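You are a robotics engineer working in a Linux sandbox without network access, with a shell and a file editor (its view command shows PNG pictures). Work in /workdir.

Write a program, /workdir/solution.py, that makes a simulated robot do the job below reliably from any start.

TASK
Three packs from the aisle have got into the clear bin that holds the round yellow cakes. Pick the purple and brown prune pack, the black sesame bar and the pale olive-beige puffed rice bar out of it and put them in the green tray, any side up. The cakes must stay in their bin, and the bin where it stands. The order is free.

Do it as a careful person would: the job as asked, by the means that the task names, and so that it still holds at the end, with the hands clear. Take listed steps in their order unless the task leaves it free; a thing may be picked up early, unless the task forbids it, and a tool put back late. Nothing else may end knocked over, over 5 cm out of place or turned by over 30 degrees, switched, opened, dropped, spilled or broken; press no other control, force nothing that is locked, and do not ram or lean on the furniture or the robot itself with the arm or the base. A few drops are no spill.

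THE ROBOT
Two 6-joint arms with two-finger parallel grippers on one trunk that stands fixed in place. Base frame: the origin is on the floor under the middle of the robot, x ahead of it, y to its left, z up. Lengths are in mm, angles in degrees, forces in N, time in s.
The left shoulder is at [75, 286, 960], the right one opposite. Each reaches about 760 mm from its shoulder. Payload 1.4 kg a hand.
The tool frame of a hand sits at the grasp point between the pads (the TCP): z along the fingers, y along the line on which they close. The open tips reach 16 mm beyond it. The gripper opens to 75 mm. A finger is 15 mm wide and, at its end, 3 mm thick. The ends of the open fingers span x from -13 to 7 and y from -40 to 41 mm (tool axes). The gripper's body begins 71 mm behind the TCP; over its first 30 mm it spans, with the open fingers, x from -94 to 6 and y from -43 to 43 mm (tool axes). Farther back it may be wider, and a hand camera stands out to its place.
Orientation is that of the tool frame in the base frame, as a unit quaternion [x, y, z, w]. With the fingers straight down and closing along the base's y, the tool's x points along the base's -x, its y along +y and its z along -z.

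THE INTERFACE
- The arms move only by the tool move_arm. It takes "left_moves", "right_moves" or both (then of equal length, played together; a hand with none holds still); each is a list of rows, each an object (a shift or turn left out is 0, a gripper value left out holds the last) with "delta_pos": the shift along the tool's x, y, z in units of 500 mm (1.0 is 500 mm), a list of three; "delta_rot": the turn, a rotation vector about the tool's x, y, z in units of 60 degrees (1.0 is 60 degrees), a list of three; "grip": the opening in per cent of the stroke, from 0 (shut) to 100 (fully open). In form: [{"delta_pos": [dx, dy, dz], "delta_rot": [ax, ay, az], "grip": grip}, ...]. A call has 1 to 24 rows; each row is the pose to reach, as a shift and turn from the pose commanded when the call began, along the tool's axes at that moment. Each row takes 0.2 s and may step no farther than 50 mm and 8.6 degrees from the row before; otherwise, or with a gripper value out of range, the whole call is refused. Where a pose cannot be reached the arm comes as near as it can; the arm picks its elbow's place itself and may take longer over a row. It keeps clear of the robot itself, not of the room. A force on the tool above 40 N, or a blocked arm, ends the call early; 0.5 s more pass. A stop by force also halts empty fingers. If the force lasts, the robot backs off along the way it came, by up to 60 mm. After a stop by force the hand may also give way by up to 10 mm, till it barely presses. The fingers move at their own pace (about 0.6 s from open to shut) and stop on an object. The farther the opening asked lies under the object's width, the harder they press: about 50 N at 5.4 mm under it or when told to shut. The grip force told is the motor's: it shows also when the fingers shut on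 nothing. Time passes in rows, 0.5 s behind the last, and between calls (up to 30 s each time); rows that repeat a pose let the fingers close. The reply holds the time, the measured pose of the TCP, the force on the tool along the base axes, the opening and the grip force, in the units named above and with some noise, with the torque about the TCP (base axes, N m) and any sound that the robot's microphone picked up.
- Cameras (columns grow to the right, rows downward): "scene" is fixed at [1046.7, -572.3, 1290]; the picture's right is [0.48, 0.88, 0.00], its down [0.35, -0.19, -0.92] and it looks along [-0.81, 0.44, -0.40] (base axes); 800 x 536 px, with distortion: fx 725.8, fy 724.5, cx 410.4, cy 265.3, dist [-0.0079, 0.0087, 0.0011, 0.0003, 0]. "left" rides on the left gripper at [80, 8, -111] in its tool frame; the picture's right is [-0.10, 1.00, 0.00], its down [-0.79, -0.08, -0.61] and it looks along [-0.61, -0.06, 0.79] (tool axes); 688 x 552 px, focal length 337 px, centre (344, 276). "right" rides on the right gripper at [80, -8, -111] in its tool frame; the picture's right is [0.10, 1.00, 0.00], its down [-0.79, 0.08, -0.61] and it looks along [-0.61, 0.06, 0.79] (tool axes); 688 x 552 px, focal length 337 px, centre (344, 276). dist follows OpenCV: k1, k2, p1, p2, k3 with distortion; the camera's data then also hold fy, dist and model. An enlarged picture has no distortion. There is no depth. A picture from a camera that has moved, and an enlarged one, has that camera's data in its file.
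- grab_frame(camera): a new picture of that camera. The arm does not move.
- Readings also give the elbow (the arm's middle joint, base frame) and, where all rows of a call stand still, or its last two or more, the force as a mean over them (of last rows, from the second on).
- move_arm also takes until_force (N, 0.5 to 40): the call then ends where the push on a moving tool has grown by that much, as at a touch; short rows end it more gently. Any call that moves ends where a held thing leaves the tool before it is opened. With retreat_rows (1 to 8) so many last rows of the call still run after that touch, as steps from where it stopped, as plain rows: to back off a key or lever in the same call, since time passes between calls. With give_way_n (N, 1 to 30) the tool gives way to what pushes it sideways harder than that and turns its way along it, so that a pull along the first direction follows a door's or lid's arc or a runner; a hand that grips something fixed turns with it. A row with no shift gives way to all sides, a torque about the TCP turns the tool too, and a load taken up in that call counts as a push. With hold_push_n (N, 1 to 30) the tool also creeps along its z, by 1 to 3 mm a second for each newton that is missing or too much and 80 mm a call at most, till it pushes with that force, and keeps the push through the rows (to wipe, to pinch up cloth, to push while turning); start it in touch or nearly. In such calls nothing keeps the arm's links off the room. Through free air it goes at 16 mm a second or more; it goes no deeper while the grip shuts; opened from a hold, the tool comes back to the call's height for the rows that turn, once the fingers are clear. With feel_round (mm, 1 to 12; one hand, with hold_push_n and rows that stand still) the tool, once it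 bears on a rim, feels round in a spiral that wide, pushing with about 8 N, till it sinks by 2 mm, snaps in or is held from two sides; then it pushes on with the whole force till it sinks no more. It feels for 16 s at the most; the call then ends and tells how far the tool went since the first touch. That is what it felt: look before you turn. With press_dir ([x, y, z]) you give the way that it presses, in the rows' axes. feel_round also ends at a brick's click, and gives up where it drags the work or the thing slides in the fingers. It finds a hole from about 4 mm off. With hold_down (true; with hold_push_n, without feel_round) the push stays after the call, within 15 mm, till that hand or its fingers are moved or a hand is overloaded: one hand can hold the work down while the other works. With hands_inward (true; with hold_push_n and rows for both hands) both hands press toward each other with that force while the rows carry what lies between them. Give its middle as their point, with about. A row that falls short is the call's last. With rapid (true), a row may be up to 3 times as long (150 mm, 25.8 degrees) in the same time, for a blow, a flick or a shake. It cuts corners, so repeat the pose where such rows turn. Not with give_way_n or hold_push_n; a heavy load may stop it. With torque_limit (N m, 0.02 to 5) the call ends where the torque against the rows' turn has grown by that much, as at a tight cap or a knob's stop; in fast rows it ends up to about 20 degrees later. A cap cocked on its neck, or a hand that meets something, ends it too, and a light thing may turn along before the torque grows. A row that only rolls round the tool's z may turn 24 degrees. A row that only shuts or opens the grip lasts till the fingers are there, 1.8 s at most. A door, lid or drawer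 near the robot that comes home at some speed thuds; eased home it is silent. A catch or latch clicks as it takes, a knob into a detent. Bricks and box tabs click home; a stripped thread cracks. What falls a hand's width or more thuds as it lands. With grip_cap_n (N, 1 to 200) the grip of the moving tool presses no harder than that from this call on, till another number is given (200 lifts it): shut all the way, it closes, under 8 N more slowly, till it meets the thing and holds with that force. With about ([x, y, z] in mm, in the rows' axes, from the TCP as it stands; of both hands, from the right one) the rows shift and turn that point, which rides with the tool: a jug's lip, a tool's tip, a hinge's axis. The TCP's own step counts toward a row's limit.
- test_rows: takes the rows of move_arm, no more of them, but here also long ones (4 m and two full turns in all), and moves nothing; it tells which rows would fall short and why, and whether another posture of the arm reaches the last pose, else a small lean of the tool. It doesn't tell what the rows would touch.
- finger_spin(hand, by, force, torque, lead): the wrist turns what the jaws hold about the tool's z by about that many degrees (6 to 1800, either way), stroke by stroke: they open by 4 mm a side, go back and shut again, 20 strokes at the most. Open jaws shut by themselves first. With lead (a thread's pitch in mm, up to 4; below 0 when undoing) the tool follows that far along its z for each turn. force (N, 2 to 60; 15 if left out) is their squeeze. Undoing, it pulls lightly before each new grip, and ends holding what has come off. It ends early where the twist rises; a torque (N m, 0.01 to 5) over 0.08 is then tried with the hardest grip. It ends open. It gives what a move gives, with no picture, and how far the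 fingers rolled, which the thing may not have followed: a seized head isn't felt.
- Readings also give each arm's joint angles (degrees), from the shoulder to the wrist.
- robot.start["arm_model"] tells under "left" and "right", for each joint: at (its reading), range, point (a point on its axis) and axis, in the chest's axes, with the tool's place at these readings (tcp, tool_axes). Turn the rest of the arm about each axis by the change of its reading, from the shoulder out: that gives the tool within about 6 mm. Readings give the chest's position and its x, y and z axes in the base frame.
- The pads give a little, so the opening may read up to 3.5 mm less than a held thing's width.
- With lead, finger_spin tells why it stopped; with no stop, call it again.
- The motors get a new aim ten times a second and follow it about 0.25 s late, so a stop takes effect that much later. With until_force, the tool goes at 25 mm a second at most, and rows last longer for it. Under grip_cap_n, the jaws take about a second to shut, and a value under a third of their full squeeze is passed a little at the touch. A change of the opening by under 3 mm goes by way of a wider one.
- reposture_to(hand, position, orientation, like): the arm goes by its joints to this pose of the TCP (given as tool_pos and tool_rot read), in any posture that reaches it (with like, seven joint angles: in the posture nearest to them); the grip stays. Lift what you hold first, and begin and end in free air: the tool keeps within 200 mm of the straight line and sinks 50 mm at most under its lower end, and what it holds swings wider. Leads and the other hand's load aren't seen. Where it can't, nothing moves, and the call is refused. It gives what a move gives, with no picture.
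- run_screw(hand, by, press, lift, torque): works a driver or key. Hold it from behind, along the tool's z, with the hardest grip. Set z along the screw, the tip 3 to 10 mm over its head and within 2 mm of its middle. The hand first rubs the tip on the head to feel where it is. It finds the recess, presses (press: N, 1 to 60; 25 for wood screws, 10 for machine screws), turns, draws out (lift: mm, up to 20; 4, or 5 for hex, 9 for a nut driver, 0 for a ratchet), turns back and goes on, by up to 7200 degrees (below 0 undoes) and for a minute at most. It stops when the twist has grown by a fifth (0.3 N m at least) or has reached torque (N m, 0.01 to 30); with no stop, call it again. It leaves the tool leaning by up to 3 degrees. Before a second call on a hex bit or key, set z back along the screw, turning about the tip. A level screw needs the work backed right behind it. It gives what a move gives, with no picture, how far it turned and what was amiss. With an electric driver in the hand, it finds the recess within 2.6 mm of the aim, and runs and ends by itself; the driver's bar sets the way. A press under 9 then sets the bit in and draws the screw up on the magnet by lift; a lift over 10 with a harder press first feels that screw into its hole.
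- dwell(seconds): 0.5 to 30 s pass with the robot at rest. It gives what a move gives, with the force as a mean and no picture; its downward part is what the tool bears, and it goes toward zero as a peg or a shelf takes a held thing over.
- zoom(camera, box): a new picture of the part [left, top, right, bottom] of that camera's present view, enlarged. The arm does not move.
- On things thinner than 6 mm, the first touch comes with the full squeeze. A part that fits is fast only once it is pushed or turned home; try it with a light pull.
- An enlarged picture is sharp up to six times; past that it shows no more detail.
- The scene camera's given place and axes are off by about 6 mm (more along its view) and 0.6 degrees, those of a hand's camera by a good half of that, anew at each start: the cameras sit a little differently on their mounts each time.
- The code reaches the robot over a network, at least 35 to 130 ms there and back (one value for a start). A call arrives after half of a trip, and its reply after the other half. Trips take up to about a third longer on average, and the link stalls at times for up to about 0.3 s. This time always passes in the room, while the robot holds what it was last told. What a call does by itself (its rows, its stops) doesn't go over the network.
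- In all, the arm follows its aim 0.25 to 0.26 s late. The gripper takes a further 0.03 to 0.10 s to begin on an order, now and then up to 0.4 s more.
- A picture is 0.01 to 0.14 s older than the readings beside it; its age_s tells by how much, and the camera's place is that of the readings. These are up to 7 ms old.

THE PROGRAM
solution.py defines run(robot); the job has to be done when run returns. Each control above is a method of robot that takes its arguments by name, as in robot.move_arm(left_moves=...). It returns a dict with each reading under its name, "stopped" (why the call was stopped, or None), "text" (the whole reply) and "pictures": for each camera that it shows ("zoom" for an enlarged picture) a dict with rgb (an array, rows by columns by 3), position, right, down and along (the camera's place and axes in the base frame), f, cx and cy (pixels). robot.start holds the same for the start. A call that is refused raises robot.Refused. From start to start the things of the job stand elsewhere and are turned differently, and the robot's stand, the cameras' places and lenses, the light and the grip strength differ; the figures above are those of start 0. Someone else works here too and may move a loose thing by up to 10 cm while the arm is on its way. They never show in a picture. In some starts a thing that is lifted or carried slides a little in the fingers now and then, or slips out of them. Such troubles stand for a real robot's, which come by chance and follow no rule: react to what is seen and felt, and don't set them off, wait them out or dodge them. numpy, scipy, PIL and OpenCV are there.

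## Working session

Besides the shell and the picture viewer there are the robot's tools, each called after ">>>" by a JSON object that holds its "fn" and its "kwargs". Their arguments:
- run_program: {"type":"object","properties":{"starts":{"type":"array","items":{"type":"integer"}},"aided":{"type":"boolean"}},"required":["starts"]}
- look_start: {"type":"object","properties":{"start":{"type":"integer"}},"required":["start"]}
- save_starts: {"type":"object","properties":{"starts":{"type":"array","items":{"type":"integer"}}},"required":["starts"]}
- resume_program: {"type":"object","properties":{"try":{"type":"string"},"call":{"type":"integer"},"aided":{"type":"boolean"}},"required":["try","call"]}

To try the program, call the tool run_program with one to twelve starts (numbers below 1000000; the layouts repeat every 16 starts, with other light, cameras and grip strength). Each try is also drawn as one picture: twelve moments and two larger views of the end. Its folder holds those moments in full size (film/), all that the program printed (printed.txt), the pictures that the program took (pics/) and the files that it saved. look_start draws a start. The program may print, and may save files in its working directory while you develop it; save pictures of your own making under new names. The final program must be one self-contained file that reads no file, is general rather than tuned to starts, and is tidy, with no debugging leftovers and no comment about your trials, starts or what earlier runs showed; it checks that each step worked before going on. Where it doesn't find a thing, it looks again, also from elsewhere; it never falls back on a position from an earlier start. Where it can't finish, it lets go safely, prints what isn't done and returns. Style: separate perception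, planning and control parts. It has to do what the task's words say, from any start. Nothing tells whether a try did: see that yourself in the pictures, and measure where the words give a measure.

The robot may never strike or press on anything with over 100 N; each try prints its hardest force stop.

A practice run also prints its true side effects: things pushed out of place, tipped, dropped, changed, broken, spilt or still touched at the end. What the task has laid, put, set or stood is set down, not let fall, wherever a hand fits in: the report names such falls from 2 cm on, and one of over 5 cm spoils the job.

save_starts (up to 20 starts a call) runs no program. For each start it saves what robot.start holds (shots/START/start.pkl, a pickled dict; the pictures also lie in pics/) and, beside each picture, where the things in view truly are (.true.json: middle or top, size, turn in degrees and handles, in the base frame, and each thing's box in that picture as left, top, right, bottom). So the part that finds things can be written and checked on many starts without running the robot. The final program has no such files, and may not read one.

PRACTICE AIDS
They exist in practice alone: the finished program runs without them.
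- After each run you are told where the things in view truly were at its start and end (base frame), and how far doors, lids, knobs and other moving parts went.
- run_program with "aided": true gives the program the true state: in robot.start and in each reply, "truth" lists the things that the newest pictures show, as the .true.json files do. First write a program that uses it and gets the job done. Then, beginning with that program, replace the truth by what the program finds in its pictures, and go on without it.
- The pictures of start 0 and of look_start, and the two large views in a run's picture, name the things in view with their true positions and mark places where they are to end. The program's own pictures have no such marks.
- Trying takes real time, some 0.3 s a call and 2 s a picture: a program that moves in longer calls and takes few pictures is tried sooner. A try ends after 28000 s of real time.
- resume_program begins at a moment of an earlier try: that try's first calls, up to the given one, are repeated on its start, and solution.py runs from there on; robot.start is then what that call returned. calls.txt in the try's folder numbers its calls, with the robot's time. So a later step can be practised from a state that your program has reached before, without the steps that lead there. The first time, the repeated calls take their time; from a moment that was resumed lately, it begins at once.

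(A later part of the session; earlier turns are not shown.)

>>> {"fn": "run_program", "kwargs": {"starts": [56,57,58,59,60,61,62,63,64,65,66,67]}}

```text
start 56: the program ran to its end; ended at 306 s after 155 calls; force stops 0; side effects: none; picture: runs/018_start56/film.png
truly, at the start (base frame, mm): prune pack middle [565.0, -210.0, 815.0], turned -90.0 degrees; returns tray middle [475.0, 82.0, 815.0], turned 170.0 degrees; sesame bar middle [569.0, -106.0, 814.0], turned -90.0 degrees; puffed rice bar middle [465.0, -115.0, 818.0], turned -90.0 degrees; egg cake pack middle [460.0, -220.0, 819.0], turned 0.0 degrees; egg yolk cake bin middle [549.0, -160.0, 862.0], turned -90.0 degrees; egg cake pack middle [660.0, -130.0, 819.0], turned -90.0 degrees; bayberry sachet middle [716.0, -351.0, 880.0], turned 61.0 degrees
truly, at the end (base frame, mm): prune pack middle [514.0, 114.0, 816.0]; returns tray middle [472.0, 82.0, 815.0], turned 170.0 degrees; sesame bar middle [412.0, 70.0, 814.0]; puffed rice bar middle [496.0, 42.0, 816.0]; egg cake pack middle [460.0, -220.0, 819.0], turned 0.0 degrees; egg yolk cake bin middle [549.0, -160.0, 862.0], turned -90.0 degrees; matcha wafer pack middle [685.0, 381.0, 830.0], turned -89.0 degrees; matcha wafer pack middle [706.0, 374.0, 869.0], turned -96.0 degrees; bayberry sachet middle [716.0, -351.0, 880.0], turned 61.0 degrees; matcha wafer pack middle [690.0, 275.0, 831.0], turned -89.0 degrees
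truly, parts that move: top left bench drawer slides from 0 (shut) to 400 (open) mm: 0 at the start, 0 to 0 on the way, 0 at the end
Setback: the puffed rice bar is not where it was

start 57: the program ran to its end; ended at 308 s after 150 calls; force stops 0; side effects: none; picture: runs/018_start57/film.png
truly, at the start (base frame, mm): prune pack middle [565.0, -210.0, 815.0], turned -90.0 degrees; returns tray middle [483.0, 108.0, 815.0], turned 170.0 degrees; sesame bar middle [569.0, -106.0, 814.0], turned -90.0 degrees; puffed rice bar middle [465.0, -115.0, 818.0], turned -90.0 degrees; egg cake pack middle [460.0, -220.0, 819.0], turned 0.0 degrees; egg yolk cake bin middle [549.0, -160.0, 862.0], turned -90.0 degrees; egg cake pack middle [660.0, -130.0, 819.0], turned -90.0 degrees; bayberry sachet middle [716.0, -351.0, 880.0], turned 61.0 degrees
truly, at the end (base frame, mm): prune pack middle [425.0, 91.0, 816.0]; returns tray middle [486.0, 108.0, 815.0], turned 171.0 degrees; sesame bar middle [519.0, 64.0, 814.0]; puffed rice bar middle [530.0, 131.0, 818.0]; egg cake pack middle [460.0, -220.0, 819.0], turned 0.0 degrees; egg yolk cake bin middle [549.0, -160.0, 862.0], turned -90.0 degrees; matcha wafer pack middle [685.0, 381.0, 830.0], turned -89.0 degrees; matcha wafer pack middle [706.0, 374.0, 869.0], turned -96.0 degrees; bayberry sachet middle [716.0, -351.0, 880.0], turned 61.0 degrees; matcha wafer pack middle [690.0, 275.0, 831.0], turned -89.0 degrees
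truly, parts that move: top left bench drawer slides from 0 (shut) to 400 (open) mm: 0 at the start, 0 to 0 on the way, 0 at the end

start 58: the program ran to its end; ended at 500 s after 256 calls; force stops 0; side effects: none; picture: runs/018_start58/film.png
truly, at the start (base frame, mm): prune pack middle [565.0, -160.0, 815.0], turned -90.0 degrees; returns tray middle [470.0, 124.0, 815.0], turned 93.0 degrees; sesame bar middle [569.0, -56.0, 814.0], turned -90.0 degrees; puffed rice bar middle [465.0, -65.0, 818.0], turned -90.0 degrees; egg cake pack middle [460.0, -170.0, 819.0], turned 0.0 degrees; egg yolk cake bin middle [549.0, -110.0, 862.0], turned -90.0 degrees; egg cake pack middle [660.0, -80.0, 819.0], turned -90.0 degrees
truly, at the end (base frame, mm): prune pack middle [452.0, 163.0, 817.0]; returns tray middle [478.0, 120.0, 815.0], turned 93.0 degrees; sesame bar middle [438.0, 79.0, 815.0]; puffed rice bar middle [529.0, 84.0, 816.0]; egg cake pack middle [460.0, -170.0, 819.0], turned 0.0 degrees; egg yolk cake bin middle [549.0, -110.0, 862.0], turned -90.0 degrees; bayberry sachet middle [690.0, -412.0, 849.0], turned 173.0 degrees; matcha wafer pack middle [685.0, 431.0, 830.0], turned -89.0 degrees; matcha wafer pack middle [690.0, 325.0, 831.0], turned -89.0 degrees; matcha wafer pack middle [706.0, 424.0, 869.0], turned -96.0 degrees; bayberry sachet middle [716.0, -301.0, 880.0], turned 61.0 degrees
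truly, parts that move: top left bench drawer slides from 0 (shut) to 400 (open) mm: 0 at the start, 0 to 0 on the way, 0 at the end
Setback: the prune pack is not where it was

start 59: the program ran to its end; ended at 437 s after 223 calls; force stops 0; side effects: none; picture: runs/018_start59/film.png
truly, at the start (base frame, mm): prune pack middle [515.0, -160.0, 815.0], turned -90.0 degrees; returns tray middle [435.0, 196.0, 815.0], turned 119.0 degrees; sesame bar middle [519.0, -56.0, 814.0], turned -90.0 degrees; puffed rice bar middle [415.0, -65.0, 818.0], turned -90.0 degrees; egg cake pack middle [410.0, -170.0, 819.0], turned 0.0 degrees; egg yolk cake bin middle [499.0, -110.0, 862.0], turned -90.0 degrees; egg cake pack middle [610.0, -80.0, 819.0], turned -90.0 degrees; bayberry sachet middle [666.0, -301.0, 880.0], turned 61.0 degrees; bayberry sachet middle [689.0, -284.0, 897.0], turned -92.0 degrees; ginger biscuit pack middle [639.0, 84.0, 834.0], turned -91.0 degrees; bayberry sachet middle [663.0, -316.0, 846.0], turned -149.0 degrees; ginger biscuit pack middle [656.0, 189.0, 878.0], turned -88.0 degrees; ginger biscuit pack middle [641.0, 190.0, 833.0], turned -91.0 degrees
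truly, at the end (base frame, mm): prune pack middle [390.0, 220.0, 817.0]; returns tray middle [446.0, 201.0, 815.0], turned 119.0 degrees; sesame bar middle [447.0, 229.0, 816.0]; puffed rice bar middle [477.0, 155.0, 816.0]; egg cake pack middle [410.0, -170.0, 819.0], turned 0.0 degrees; egg yolk cake bin middle [499.0, -110.0, 862.0], turned -90.0 degrees; bayberry sachet middle [640.0, -412.0, 849.0], turned 173.0 degrees; matcha wafer pack middle [635.0, 431.0, 830.0], turned -89.0 degrees; matcha wafer pack middle [656.0, 424.0, 869.0], turned -96.0 degrees; matcha wafer pack middle [640.0, 325.0, 831.0], turned -89.0 degrees; bayberry sachet middle [666.0, -301.0, 880.0], turned 61.0 degrees; bayberry sachet middle [653.0, -417.0, 825.0], turned -91.0 degrees; bayberry sachet middle [663.0, -316.0, 846.0], turned -149.0 degrees; bayberry sachet middle [689.0, -284.0, 897.0], turned -92.0 degrees; matcha wafer pack middle [671.0, 431.0, 831.0], turned -89.0 degrees; bayberry sachet middle [702.0, -405.0, 888.0], turned 150.0 degrees
Setback: the puffed rice bar is not between the fingers
Setback: the prune pack is not where it was

start 60: the program ran to its end; ended at 447 s after 246 calls; force stops 0; side effects: none; picture: runs/018_start60/film.png
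truly, at the start (base frame, mm): prune pack middle [565.0, -210.0, 815.0], turned -90.0 degrees; returns tray middle [482.0, 157.0, 815.0], turned -55.0 degrees; sesame bar middle [569.0, -106.0, 814.0], turned -90.0 degrees; puffed rice bar middle [465.0, -115.0, 818.0], turned -90.0 degrees; egg cake pack middle [460.0, -220.0, 819.0], turned 0.0 degrees; egg yolk cake bin middle [549.0, -160.0, 862.0], turned -90.0 degrees
truly, at the end (base frame, mm): prune pack middle [442.0, 173.0, 814.0]; returns tray middle [485.0, 165.0, 815.0], turned -56.0 degrees; sesame bar middle [496.0, 206.0, 815.0]; puffed rice bar middle [504.0, 106.0, 816.0]; egg cake pack middle [460.0, -220.0, 819.0], turned 0.0 degrees; egg yolk cake bin middle [549.0, -160.0, 862.0], turned -90.0 degrees; matcha wafer pack middle [685.0, 381.0, 830.0], turned -89.0 degrees; matcha wafer pack middle [706.0, 374.0, 869.0], turned -96.0 degrees; bayberry sachet middle [716.0, -351.0, 880.0], turned 61.0 degrees
truly, parts that move: top left bench drawer slides from 0 (shut) to 400 (open) mm: 0 at the start, 0 to 0 on the way, 0 at the end

start 61: the program ran to its end; ended at 380 s after 206 calls; force stops 0; side effects: none; picture: runs/018_start61/film.png
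truly, at the start (base frame, mm): prune pack middle [515.0, -210.0, 815.0], turned -90.0 degrees; returns tray middle [449.0, 204.0, 815.0], turned 7.0 degrees; sesame bar middle [519.0, -106.0, 814.0], turned -90.0 degrees; puffed rice bar middle [415.0, -115.0, 818.0], turned -90.0 degrees; egg cake pack middle [410.0, -220.0, 819.0], turned 0.0 degrees; egg yolk cake bin middle [499.0, -160.0, 862.0], turned -90.0 degrees; ginger biscuit pack middle [639.0, 34.0, 834.0], turned -91.0 degrees; ginger biscuit pack middle [656.0, 139.0, 878.0], turned -88.0 degrees; ginger biscuit pack middle [641.0, 140.0, 833.0], turned -91.0 degrees; bayberry sachet middle [640.0, -462.0, 849.0], turned 173.0 degrees; egg cake pack middle [610.0, -130.0, 819.0], turned -90.0 degrees
truly, at the end (base frame, mm): prune pack middle [438.0, 182.0, 815.0]; returns tray middle [456.0, 216.0, 815.0], turned 6.0 degrees; sesame bar middle [522.0, 198.0, 815.0]; puffed rice bar middle [423.0, 243.0, 818.0]; egg cake pack middle [410.0, -220.0, 819.0], turned 0.0 degrees; egg yolk cake bin middle [499.0, -160.0, 862.0], turned -90.0 degrees; matcha wafer pack middle [635.0, 381.0, 830.0], turned -89.0 degrees; matcha wafer pack middle [656.0, 374.0, 869.0], turned -96.0 degrees; bayberry sachet middle [640.0, -462.0, 849.0], turned 173.0 degrees; bayberry sachet middle [666.0, -351.0, 880.0], turned 61.0 degrees; bayberry sachet middle [663.0, -366.0, 846.0], turned -149.0 degrees; matcha wafer pack middle [640.0, 275.0, 831.0], turned -89.0 degrees; bayberry sachet middle [689.0, -334.0, 897.0], turned -92.0 degrees; bayberry sachet middle [653.0, -467.0, 825.0], turned -91.0 degrees; matcha wafer pack middle [671.0, 381.0, 831.0], turned -89.0 degrees; bayberry sachet middle [669.0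, -348.0, 813.0], turned 68.0 degrees
Setback: the prune pack is not where it was

start 62: the program ran to its end; ended at 472 s after 246 calls; force stops 0; side effects: none; picture: runs/018_start62/film.png
truly, at the start (base frame, mm): prune pack middle [515.0, -210.0, 815.0], turned -90.0 degrees; returns tray middle [447.0, 142.0, 815.0], turned -36.0 degrees; sesame bar middle [519.0, -106.0, 814.0], turned -90.0 degrees; puffed rice bar middle [415.0, -115.0, 818.0], turned -90.0 degrees; egg cake pack middle [410.0, -220.0, 819.0], turned 0.0 degrees; egg yolk cake bin middle [499.0, -160.0, 862.0], turned -90.0 degrees; ginger biscuit pack middle [639.0, 34.0, 834.0], turned -91.0 degrees; ginger biscuit pack middle [656.0, 139.0, 878.0], turned -88.0 degrees; bayberry sachet middle [640.0, -462.0, 849.0], turned 173.0 degrees; ginger biscuit pack middle [641.0, 140.0, 833.0], turned -91.0 degrees
truly, at the end (base frame, mm): prune pack middle [476.0, 113.0, 816.0]; returns tray middle [453.0, 145.0, 815.0], turned -35.0 degrees; sesame bar middle [506.0, 167.0, 815.0]; puffed rice bar middle [394.0, 158.0, 816.0]; egg cake pack middle [410.0, -220.0, 819.0], turned 0.0 degrees; egg yolk cake bin middle [499.0, -160.0, 862.0], turned -90.0 degrees; matcha wafer pack middle [635.0, 381.0, 830.0], turned -89.0 degrees; matcha wafer pack middle [656.0, 374.0, 869.0], turned -96.0 degrees; bayberry sachet middle [666.0, -351.0, 880.0], turned 61.0 degrees; bayberry sachet middle [663.0, -366.0, 846.0], turned -149.0 degrees; matcha wafer pack middle [640.0, 275.0, 831.0], turned -89.0 degrees; bayberry sachet middle [689.0, -334.0, 897.0], turned -92.0 degrees; bayberry sachet middle [653.0, -467.0, 825.0], turned -91.0 degrees; matcha wafer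 pack middle [671.0, 381.0, 831.0], turned -89.0 degrees; bayberry sachet middle [669.0, -348.0, 813.0], turned 68.0 degrees; bayberry sachet middle [701.0, -349.0, 858.0], turned 82.0 degrees

start 63: the program ran to its end; ended at 293 s after 148 calls; force stops 0; side effects: none; picture: runs/018_start63/film.png
truly, at the start (base frame, mm): prune pack middle [515.0, -160.0, 815.0], turned -90.0 degrees; returns tray middle [448.0, 141.0, 815.0], turned 162.0 degrees; sesame bar middle [519.0, -56.0, 814.0], turned -90.0 degrees; puffed rice bar middle [415.0, -65.0, 818.0], turned -90.0 degrees; egg cake pack middle [410.0, -170.0, 819.0], turned 0.0 degrees; egg yolk cake bin middle [499.0, -110.0, 862.0], turned -90.0 degrees; egg cake pack middle [610.0, -80.0, 819.0], turned -90.0 degrees; bayberry sachet middle [666.0, -301.0, 880.0], turned 61.0 degrees; bayberry sachet middle [689.0, -284.0, 897.0], turned -92.0 degrees; ginger biscuit pack middle [639.0, 84.0, 834.0], turned -91.0 degrees; ginger biscuit pack middle [656.0, 189.0, 878.0], turned -88.0 degrees; ginger biscuit pack middle [641.0, 190.0, 833.0], turned -91.0 degrees
truly, at the end (base frame, mm): prune pack middle [426.0, 177.0, 816.0]; returns tray middle [448.0, 141.0, 815.0], turned 162.0 degrees; sesame bar middle [402.0, 114.0, 815.0]; puffed rice bar middle [497.0, 120.0, 816.0]; egg cake pack middle [410.0, -170.0, 819.0], turned 0.0 degrees; egg yolk cake bin middle [499.0, -110.0, 862.0], turned -90.0 degrees; bayberry sachet middle [640.0, -412.0, 849.0], turned 173.0 degrees; matcha wafer pack middle [635.0, 431.0, 830.0], turned -89.0 degrees; matcha wafer pack middle [656.0, 424.0, 869.0], turned -96.0 degrees; matcha wafer pack middle [640.0, 325.0, 831.0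], turned -89.0 degrees; bayberry sachet middle [666.0, -301.0, 880.0], turned 61.0 degrees; bayberry sachet middle [653.0, -417.0, 825.0], turned -91.0 degrees; bayberry sachet middle [663.0, -316.0, 846.0], turned -149.0 degrees; bayberry sachet middle [689.0, -284.0, 897.0], turned -92.0 degrees; matcha wafer pack middle [671.0, 431.0, 831.0], turned -89.0 degrees; bayberry sachet middle [702.0, -405.0, 888.0], turned 150.0 degrees
truly, parts that move: top middle bench drawer slides from 0 (shut) to 400 (open) mm: 0 at the start, 0 to 0 on the way, 0 at the end

start 64: the program ran to its end; ended at 321 s after 157 calls; force stops 0; side effects: none; picture: runs/018_start64/film.png
truly, at the start (base frame, mm): prune pack middle [565.0, -210.0, 815.0], turned -90.0 degrees; returns tray middle [456.0, 112.0, 815.0], turned 76.0 degrees; sesame bar middle [569.0, -106.0, 814.0], turned -90.0 degrees; puffed rice bar middle [465.0, -115.0, 818.0], turned -90.0 degrees; egg cake pack middle [460.0, -220.0, 819.0], turned 0.0 degrees; matcha wafer pack middle [690.0, 275.0, 831.0], turned -89.0 degrees; matcha wafer pack middle [685.0, 381.0, 830.0], turned -89.0 degrees
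truly, at the end (base frame, mm): prune pack middle [451.0, 178.0, 816.0]; returns tray middle [458.0, 113.0, 815.0], turned 76.0 degrees; sesame bar middle [434.0, 64.0, 814.0]; puffed rice bar middle [454.0, 117.0, 816.0]; egg cake pack middle [460.0, -220.0, 819.0], turned 0.0 degrees; egg yolk cake bin middle [549.0, -160.0, 862.0], turned -90.0 degrees; matcha wafer pack middle [685.0, 381.0, 830.0], turned -89.0 degrees; matcha wafer pack middle [706.0, 374.0, 869.0], turned -96.0 degrees; bayberry sachet middle [716.0, -351.0, 880.0], turned 61.0 degrees; matcha wafer pack middle [690.0, 275.0, 831.0], turned -89.0 degrees
truly, parts that move: top left bench drawer slides from 0 (shut) to 400 (open) mm: 0 at the start, 0 to 0 on the way, 0 at the end

start 65: the program ran to its end; ended at 311 s after 153 calls; force stops 0; side effects: none; picture: runs/018_start65/film.png
truly, at the start (base frame, mm): prune pack middle [515.0, -210.0, 815.0], turned -90.0 degrees; returns tray middle [401.0, 153.0, 815.0], turned 0.0 degrees; sesame bar middle [519.0, -106.0, 814.0], turned -90.0 degrees; puffed rice bar middle [415.0, -115.0, 818.0], turned -90.0 degrees; egg cake pack middle [410.0, -220.0, 819.0], turned 0.0 degrees; egg yolk cake bin middle [499.0, -160.0, 862.0], turned -90.0 degrees; egg cake pack middle [610.0, -130.0, 819.0], turned -90.0 degrees; bayberry sachet middle [666.0, -351.0, 880.0], turned 61.0 degrees; bayberry sachet middle [689.0, -334.0, 897.0], turned -92.0 degrees; bayberry sachet middle [663.0, -366.0, 846.0], turned -149.0 degrees; ginger biscuit pack middle [639.0, 34.0, 834.0], turned -91.0 degrees; ginger biscuit pack middle [656.0, 139.0, 878.0], turned -88.0 degrees; bayberry sachet middle [669.0, -348.0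, 813.0], turned 68.0 degrees; ginger biscuit pack middle [641.0, 140.0, 833.0], turned -91.0 degrees; bayberry sachet middle [640.0, -462.0, 849.0], turned 173.0 degrees; bayberry sachet middle [701.0, -349.0, 858.0], turned 82.0 degrees
truly, at the end (base frame, mm): prune pack middle [331.0, 117.0, 815.0]; returns tray middle [396.0, 152.0, 815.0], turned 0.0 degrees; sesame bar middle [429.0, 113.0, 815.0]; puffed rice bar middle [424.0, 195.0, 818.0]; egg cake pack middle [410.0, -220.0, 819.0], turned 0.0 degrees; egg yolk cake bin middle [499.0, -160.0, 862.0], turned -90.0 degrees; matcha wafer pack middle [635.0, 381.0, 830.0], turned -89.0 degrees; matcha wafer pack middle [656.0, 374.0, 869.0], turned -96.0 degrees; bayberry sachet middle [666.0, -351.0, 880.0], turned 61.0 degrees; bayberry sachet middle [663.0, -366.0, 846.0], turned -149.0 degrees; matcha wafer pack middle [640.0, 275.0, 831.0], turned -89.0 degrees; bayberry sachet middle [689.0, -334.0, 897.0], turned -92.0 degrees; matcha wafer pack middle [671.0, 381.0, 831.0], turned -89.0 degrees; bayberry sachet middle [669.0, -348.0, 813.0], turned 68.0 degrees; matcha wafer pack middle [674.0, 274.0, 831.0], turned -89.0 degrees; bayberry sachet middle [701.0, -349.0, 858.0], turned 82.0 degrees

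start 66: the program ran to its end; ended at 361 s after 193 calls; force stops 0; side effects: none; picture: runs/018_start66/film.png
truly, at the start (base frame, mm): prune pack middle [565.0, -210.0, 815.0], turned -90.0 degrees; returns tray middle [485.0, 160.0, 815.0], turned -94.0 degrees; sesame bar middle [569.0, -106.0, 814.0], turned -90.0 degrees; puffed rice bar middle [465.0, -115.0, 818.0], turned -90.0 degrees; egg cake pack middle [460.0, -220.0, 819.0], turned 0.0 degrees; egg yolk cake bin middle [549.0, -160.0, 862.0], turned -90.0 degrees
truly, at the end (base frame, mm): prune pack middle [456.0, 100.0, 815.0]; returns tray middle [485.0, 160.0, 815.0], turned -94.0 degrees; sesame bar middle [460.0, 202.0, 815.0]; puffed rice bar middle [537.0, 173.0, 816.0]; egg cake pack middle [460.0, -220.0, 819.0], turned 0.0 degrees; egg yolk cake bin middle [549.0, -160.0, 862.0], turned -90.0 degrees; matcha wafer pack middle [685.0, 381.0, 830.0], turned -89.0 degrees; matcha wafer pack middle [706.0, 374.0, 869.0], turned -96.0 degrees; bayberry sachet middle [690.0, -462.0, 849.0], turned 173.0 degrees; bayberry sachet middle [716.0, -351.0, 880.0], turned 61.0 degrees
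truly, parts that move: top left bench drawer slides from 0 (shut) to 400 (open) mm: 0 at the start, 0 to 0 on the way, 0 at the end

start 67: the program ran to its end; ended at 283 s after 153 calls; force stops 0; side effects: none; picture: runs/018_start67/film.png
truly, at the start (base frame, mm): prune pack middle [515.0, -160.0, 815.0], turned -90.0 degrees; returns tray middle [424.0, 196.0, 815.0], turned -70.0 degrees; sesame bar middle [519.0, -56.0, 814.0], turned -90.0 degrees; puffed rice bar middle [415.0, -65.0, 818.0], turned -90.0 degrees; egg yolk cake bin middle [499.0, -110.0, 862.0], turned -90.0 degrees; egg cake pack middle [410.0, -170.0, 819.0], turned 0.0 degrees; ginger biscuit pack middle [639.0, 84.0, 834.0], turned -91.0 degrees; bayberry sachet middle [640.0, -412.0, 849.0], turned 173.0 degrees; ginger biscuit pack middle [641.0, 190.0, 833.0], turned -91.0 degrees; egg cake pack middle [610.0, -80.0, 819.0], turned -90.0 degrees; bayberry sachet middle [653.0, -417.0, 825.0], turned -91.0 degrees
truly, at the end (base frame, mm): prune pack middle [475.0, 178.0, 816.0]; returns tray middle [423.0, 194.0, 815.0], turned -71.0 degrees; sesame bar middle [394.0, 150.0, 814.0]; puffed rice bar middle [384.0, 243.0, 816.0]; egg cake pack middle [410.0, -170.0, 819.0], turned 0.0 degrees; egg yolk cake bin middle [499.0, -110.0, 862.0], turned -90.0 degrees; bayberry sachet middle [640.0, -412.0, 849.0], turned 173.0 degrees; matcha wafer pack middle [635.0, 431.0, 830.0], turned -89.0 degrees; matcha wafer pack middle [640.0, 325.0, 831.0], turned -89.0 degrees; matcha wafer pack middle [656.0, 424.0, 869.0], turned -96.0 degrees; bayberry sachet middle [666.0, -301.0, 880.0], turned 61.0 degrees; bayberry sachet middle [653.0, -417.0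, 825.0], turned -91.0 degrees; bayberry sachet middle [663.0, -316.0, 846.0], turned -149.0 degrees; bayberry sachet middle [689.0, -284.0, 897.0], turned -92.0 degrees; matcha wafer pack middle [674.0, 324.0, 831.0], turned -89.0 degrees; matcha wafer pack middle [671.0, 431.0, 831.0], turned -89.0 degrees
truly, parts that move: top middle bench drawer slides from 0 (shut) to 400 (open) mm: 0 at the start, 0 to 0 on the way, 0 at the end; top left bench drawer slides from 0 (shut) to 400 (open) mm: 0 at the start, 0 to 0 on the way, 0 at the end
```

```bash
cd /workdir && ls runs/018_start59 runs/018_start59/film; ls runs/018_start59/pics | head -80 | tr '\n' ' '; ls runs/018_start59/pics | wc -l; head -c 1500 runs/018_start59/calls.txt; cat dev/mont.py
```

```text
runs/018_start59:
calls.txt
film
film.png
pics
printed.txt
solution.py

runs/018_start59/film:
00_0s.png
01_21s.png
02_60s.png
03_85s.png
04_106s.png
05_134s.png
06_174s.png
07_208s.png
08_249s.png
09_297s.png
10_377s.png
11_437s.png
000_left.json 000_left.png 000_right.json 000_right.png 000_scene.json 000_scene.png 004_right.json 004_right.png 011_left.json 011_left.png 015_left.json 015_left.png 019_left.json 019_left.png 022_left.json 022_left.png 024_left.json 024_left.png 036_left.json 036_left.png 040_left.json 040_left.png 043_left.json 043_left.png 045_left.json 045_left.png 048_left.json 048_left.png 056_left.json 056_left.png 065_left.json 065_left.png 069_left.json 069_left.png 071_left.json 071_left.png 090_left.json 090_left.png 094_right.json 094_right.png 096_right.json 096_right.png 099_right.json 099_right.png 101_right.json 101_right.png 111_right.json 111_right.png 117_right.json 117_right.png 119_right.json 119_right.png 121_right.json 121_right.png 137_right.json 137_right.png 141_right.json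 141_right.png 143_right.json 143_right.png 147_right.json 147_right.png 149_right.json 149_right.png 158_right.json 158_right.png 165_right.json 165_right.png 168_right.json 168_right.png 171_right.json 171_right.png 173_right.json 173_right.png 187_right.json 187_right.png 190_right.json 190_right.png 193_right.json 193_right.png 108
1 3.8 s move_arm
2 8.6 s move_arm
3 8.7 s grab_frame
4 14.6 s move_arm
5 17.8 s move_arm
6 21.0 s move_arm
7 24.2 s move_arm
8 24.4 s grab_frame
9 39.7 s move_arm
10 44.5 s move_arm
11 44.6 s grab_frame
12 47.7 s move_arm
13 49.7 s move_arm
14 49.8 s grab_frame
15 53.6 s move_arm
16 53.7 s grab_frame
17 56.9 s move_arm
18 57.0 s grab_frame
19 60.3 s move_arm
20 61.5 s move_arm
21 62.3 s move_arm
22 63.1 s move_arm
23 63.9 s move_arm
24 64.7 s move_arm
25 65.5 s move_arm
26 66.2 s move_arm
27 67.0 s move_arm
28 67.1 s grab_frame
29 70.6 s move_arm
30 71.6 s move_arm
31 71.6 s grab_frame
32 85.0 s move_arm
33 85.1 s grab_frame
34 89.6 s move_arm
35 89.7 s grab_frame
36 93.5 s move_arm
37 93.5 s grab_frame
38 97.1 s move_arm
39 98.4 s move_arm
40 99.2 s move_arm
41 99.9 s move_arm
42 100.7 s move_arm
43 101.5 s move_arm
44 101.6 s grab_frame
45 105.7 s move_arm
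46 106.7 s move_arm
47 107.6 s move_arm
48 110.8 s move_arm
49 116.6 s move_arm
50 120.0 s move_arm
51 120.0 s grab_frame
52 124.0 s move_arm
53 125.9 s move_arm
54 126.0 s grab_frame
55 130.1 s move_arm
56 130.2 s grab_frame
57 133.8 s move_arm
58 135.0 s move_arm
59 135.8 s move_arm
60 136.6 s move_arm
61 137.3 s move_arm
62 138.1 s move_arm
63 138.9 s move_arm
64 139.7 s move_arm
65 140.5 s move_arm
66 141.3 s move_arm
67 142.3 s move_arm
68 143.3 s move_arm
69 144.2 s move_arm
70 147.6 s move_arm
71 148.8 s move_arm
72 148.9 s grab_frame
73 164.9 s move_arm
74 169.7 s move_arm
75 169.7 s grab_frame
76 171.6 s move_armimport cv2, numpy as np, sys
def montage(ims, cols, w, labels=None):
    out=[]
    h=max(int(i.shape[0]*w/i.shape[1]) for i in ims)
    for k,i in enumerate(ims):
        r=cv2.resize(i,(w,int(i.shape[0]*w/i.shape[1])),interpolation=cv2.INTER_AREA)
        c=np.zeros((h,w,3),np.uint8); c[:r.shape[0]]=r
        if labels: cv2.putText(c,str(labels[k]),(4,16),0,0.5,(0,0,0),3);cv2.putText(c,str(labels[k]),(4,16),0,0.5,(0,255,255),1)
        out.append(c)
    while len(out)%cols: out.append(np.zeros_like(out[0]))
    return np.vstack([np.hstack(out[i:i+cols]) for i in range(0,len(out),cols)])
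if __name__=='__main__':
    o,cols,w=sys.argv[1],int(sys.argv[2]),int(sys.argv[3]); fs=sys.argv[4:]
    cv2.imwrite(o,montage([cv2.imread(f) for f in fs],cols,w,['/'.join(f.replace('/pics','').split('/')[-2:]) for f in fs]))
```

```bash
cd /workdir && python3 dev/mont.py pics/ends18.jpg 4 400 $(for d in runs/018_*; do ls $d/pics/*.png | tail -1; done) && python3 dev/mont.py pics/bins18.jpg 4 400 $(for d in runs/018_*; do ls $d/pics/*.png | tail -2 | head -1; done) && python3 dev/mont.py pics/s59.jpg 4 400 $(ls runs/018_start59/pics/*.png | sed -n 4,15p)
```

```text
(no output)
```

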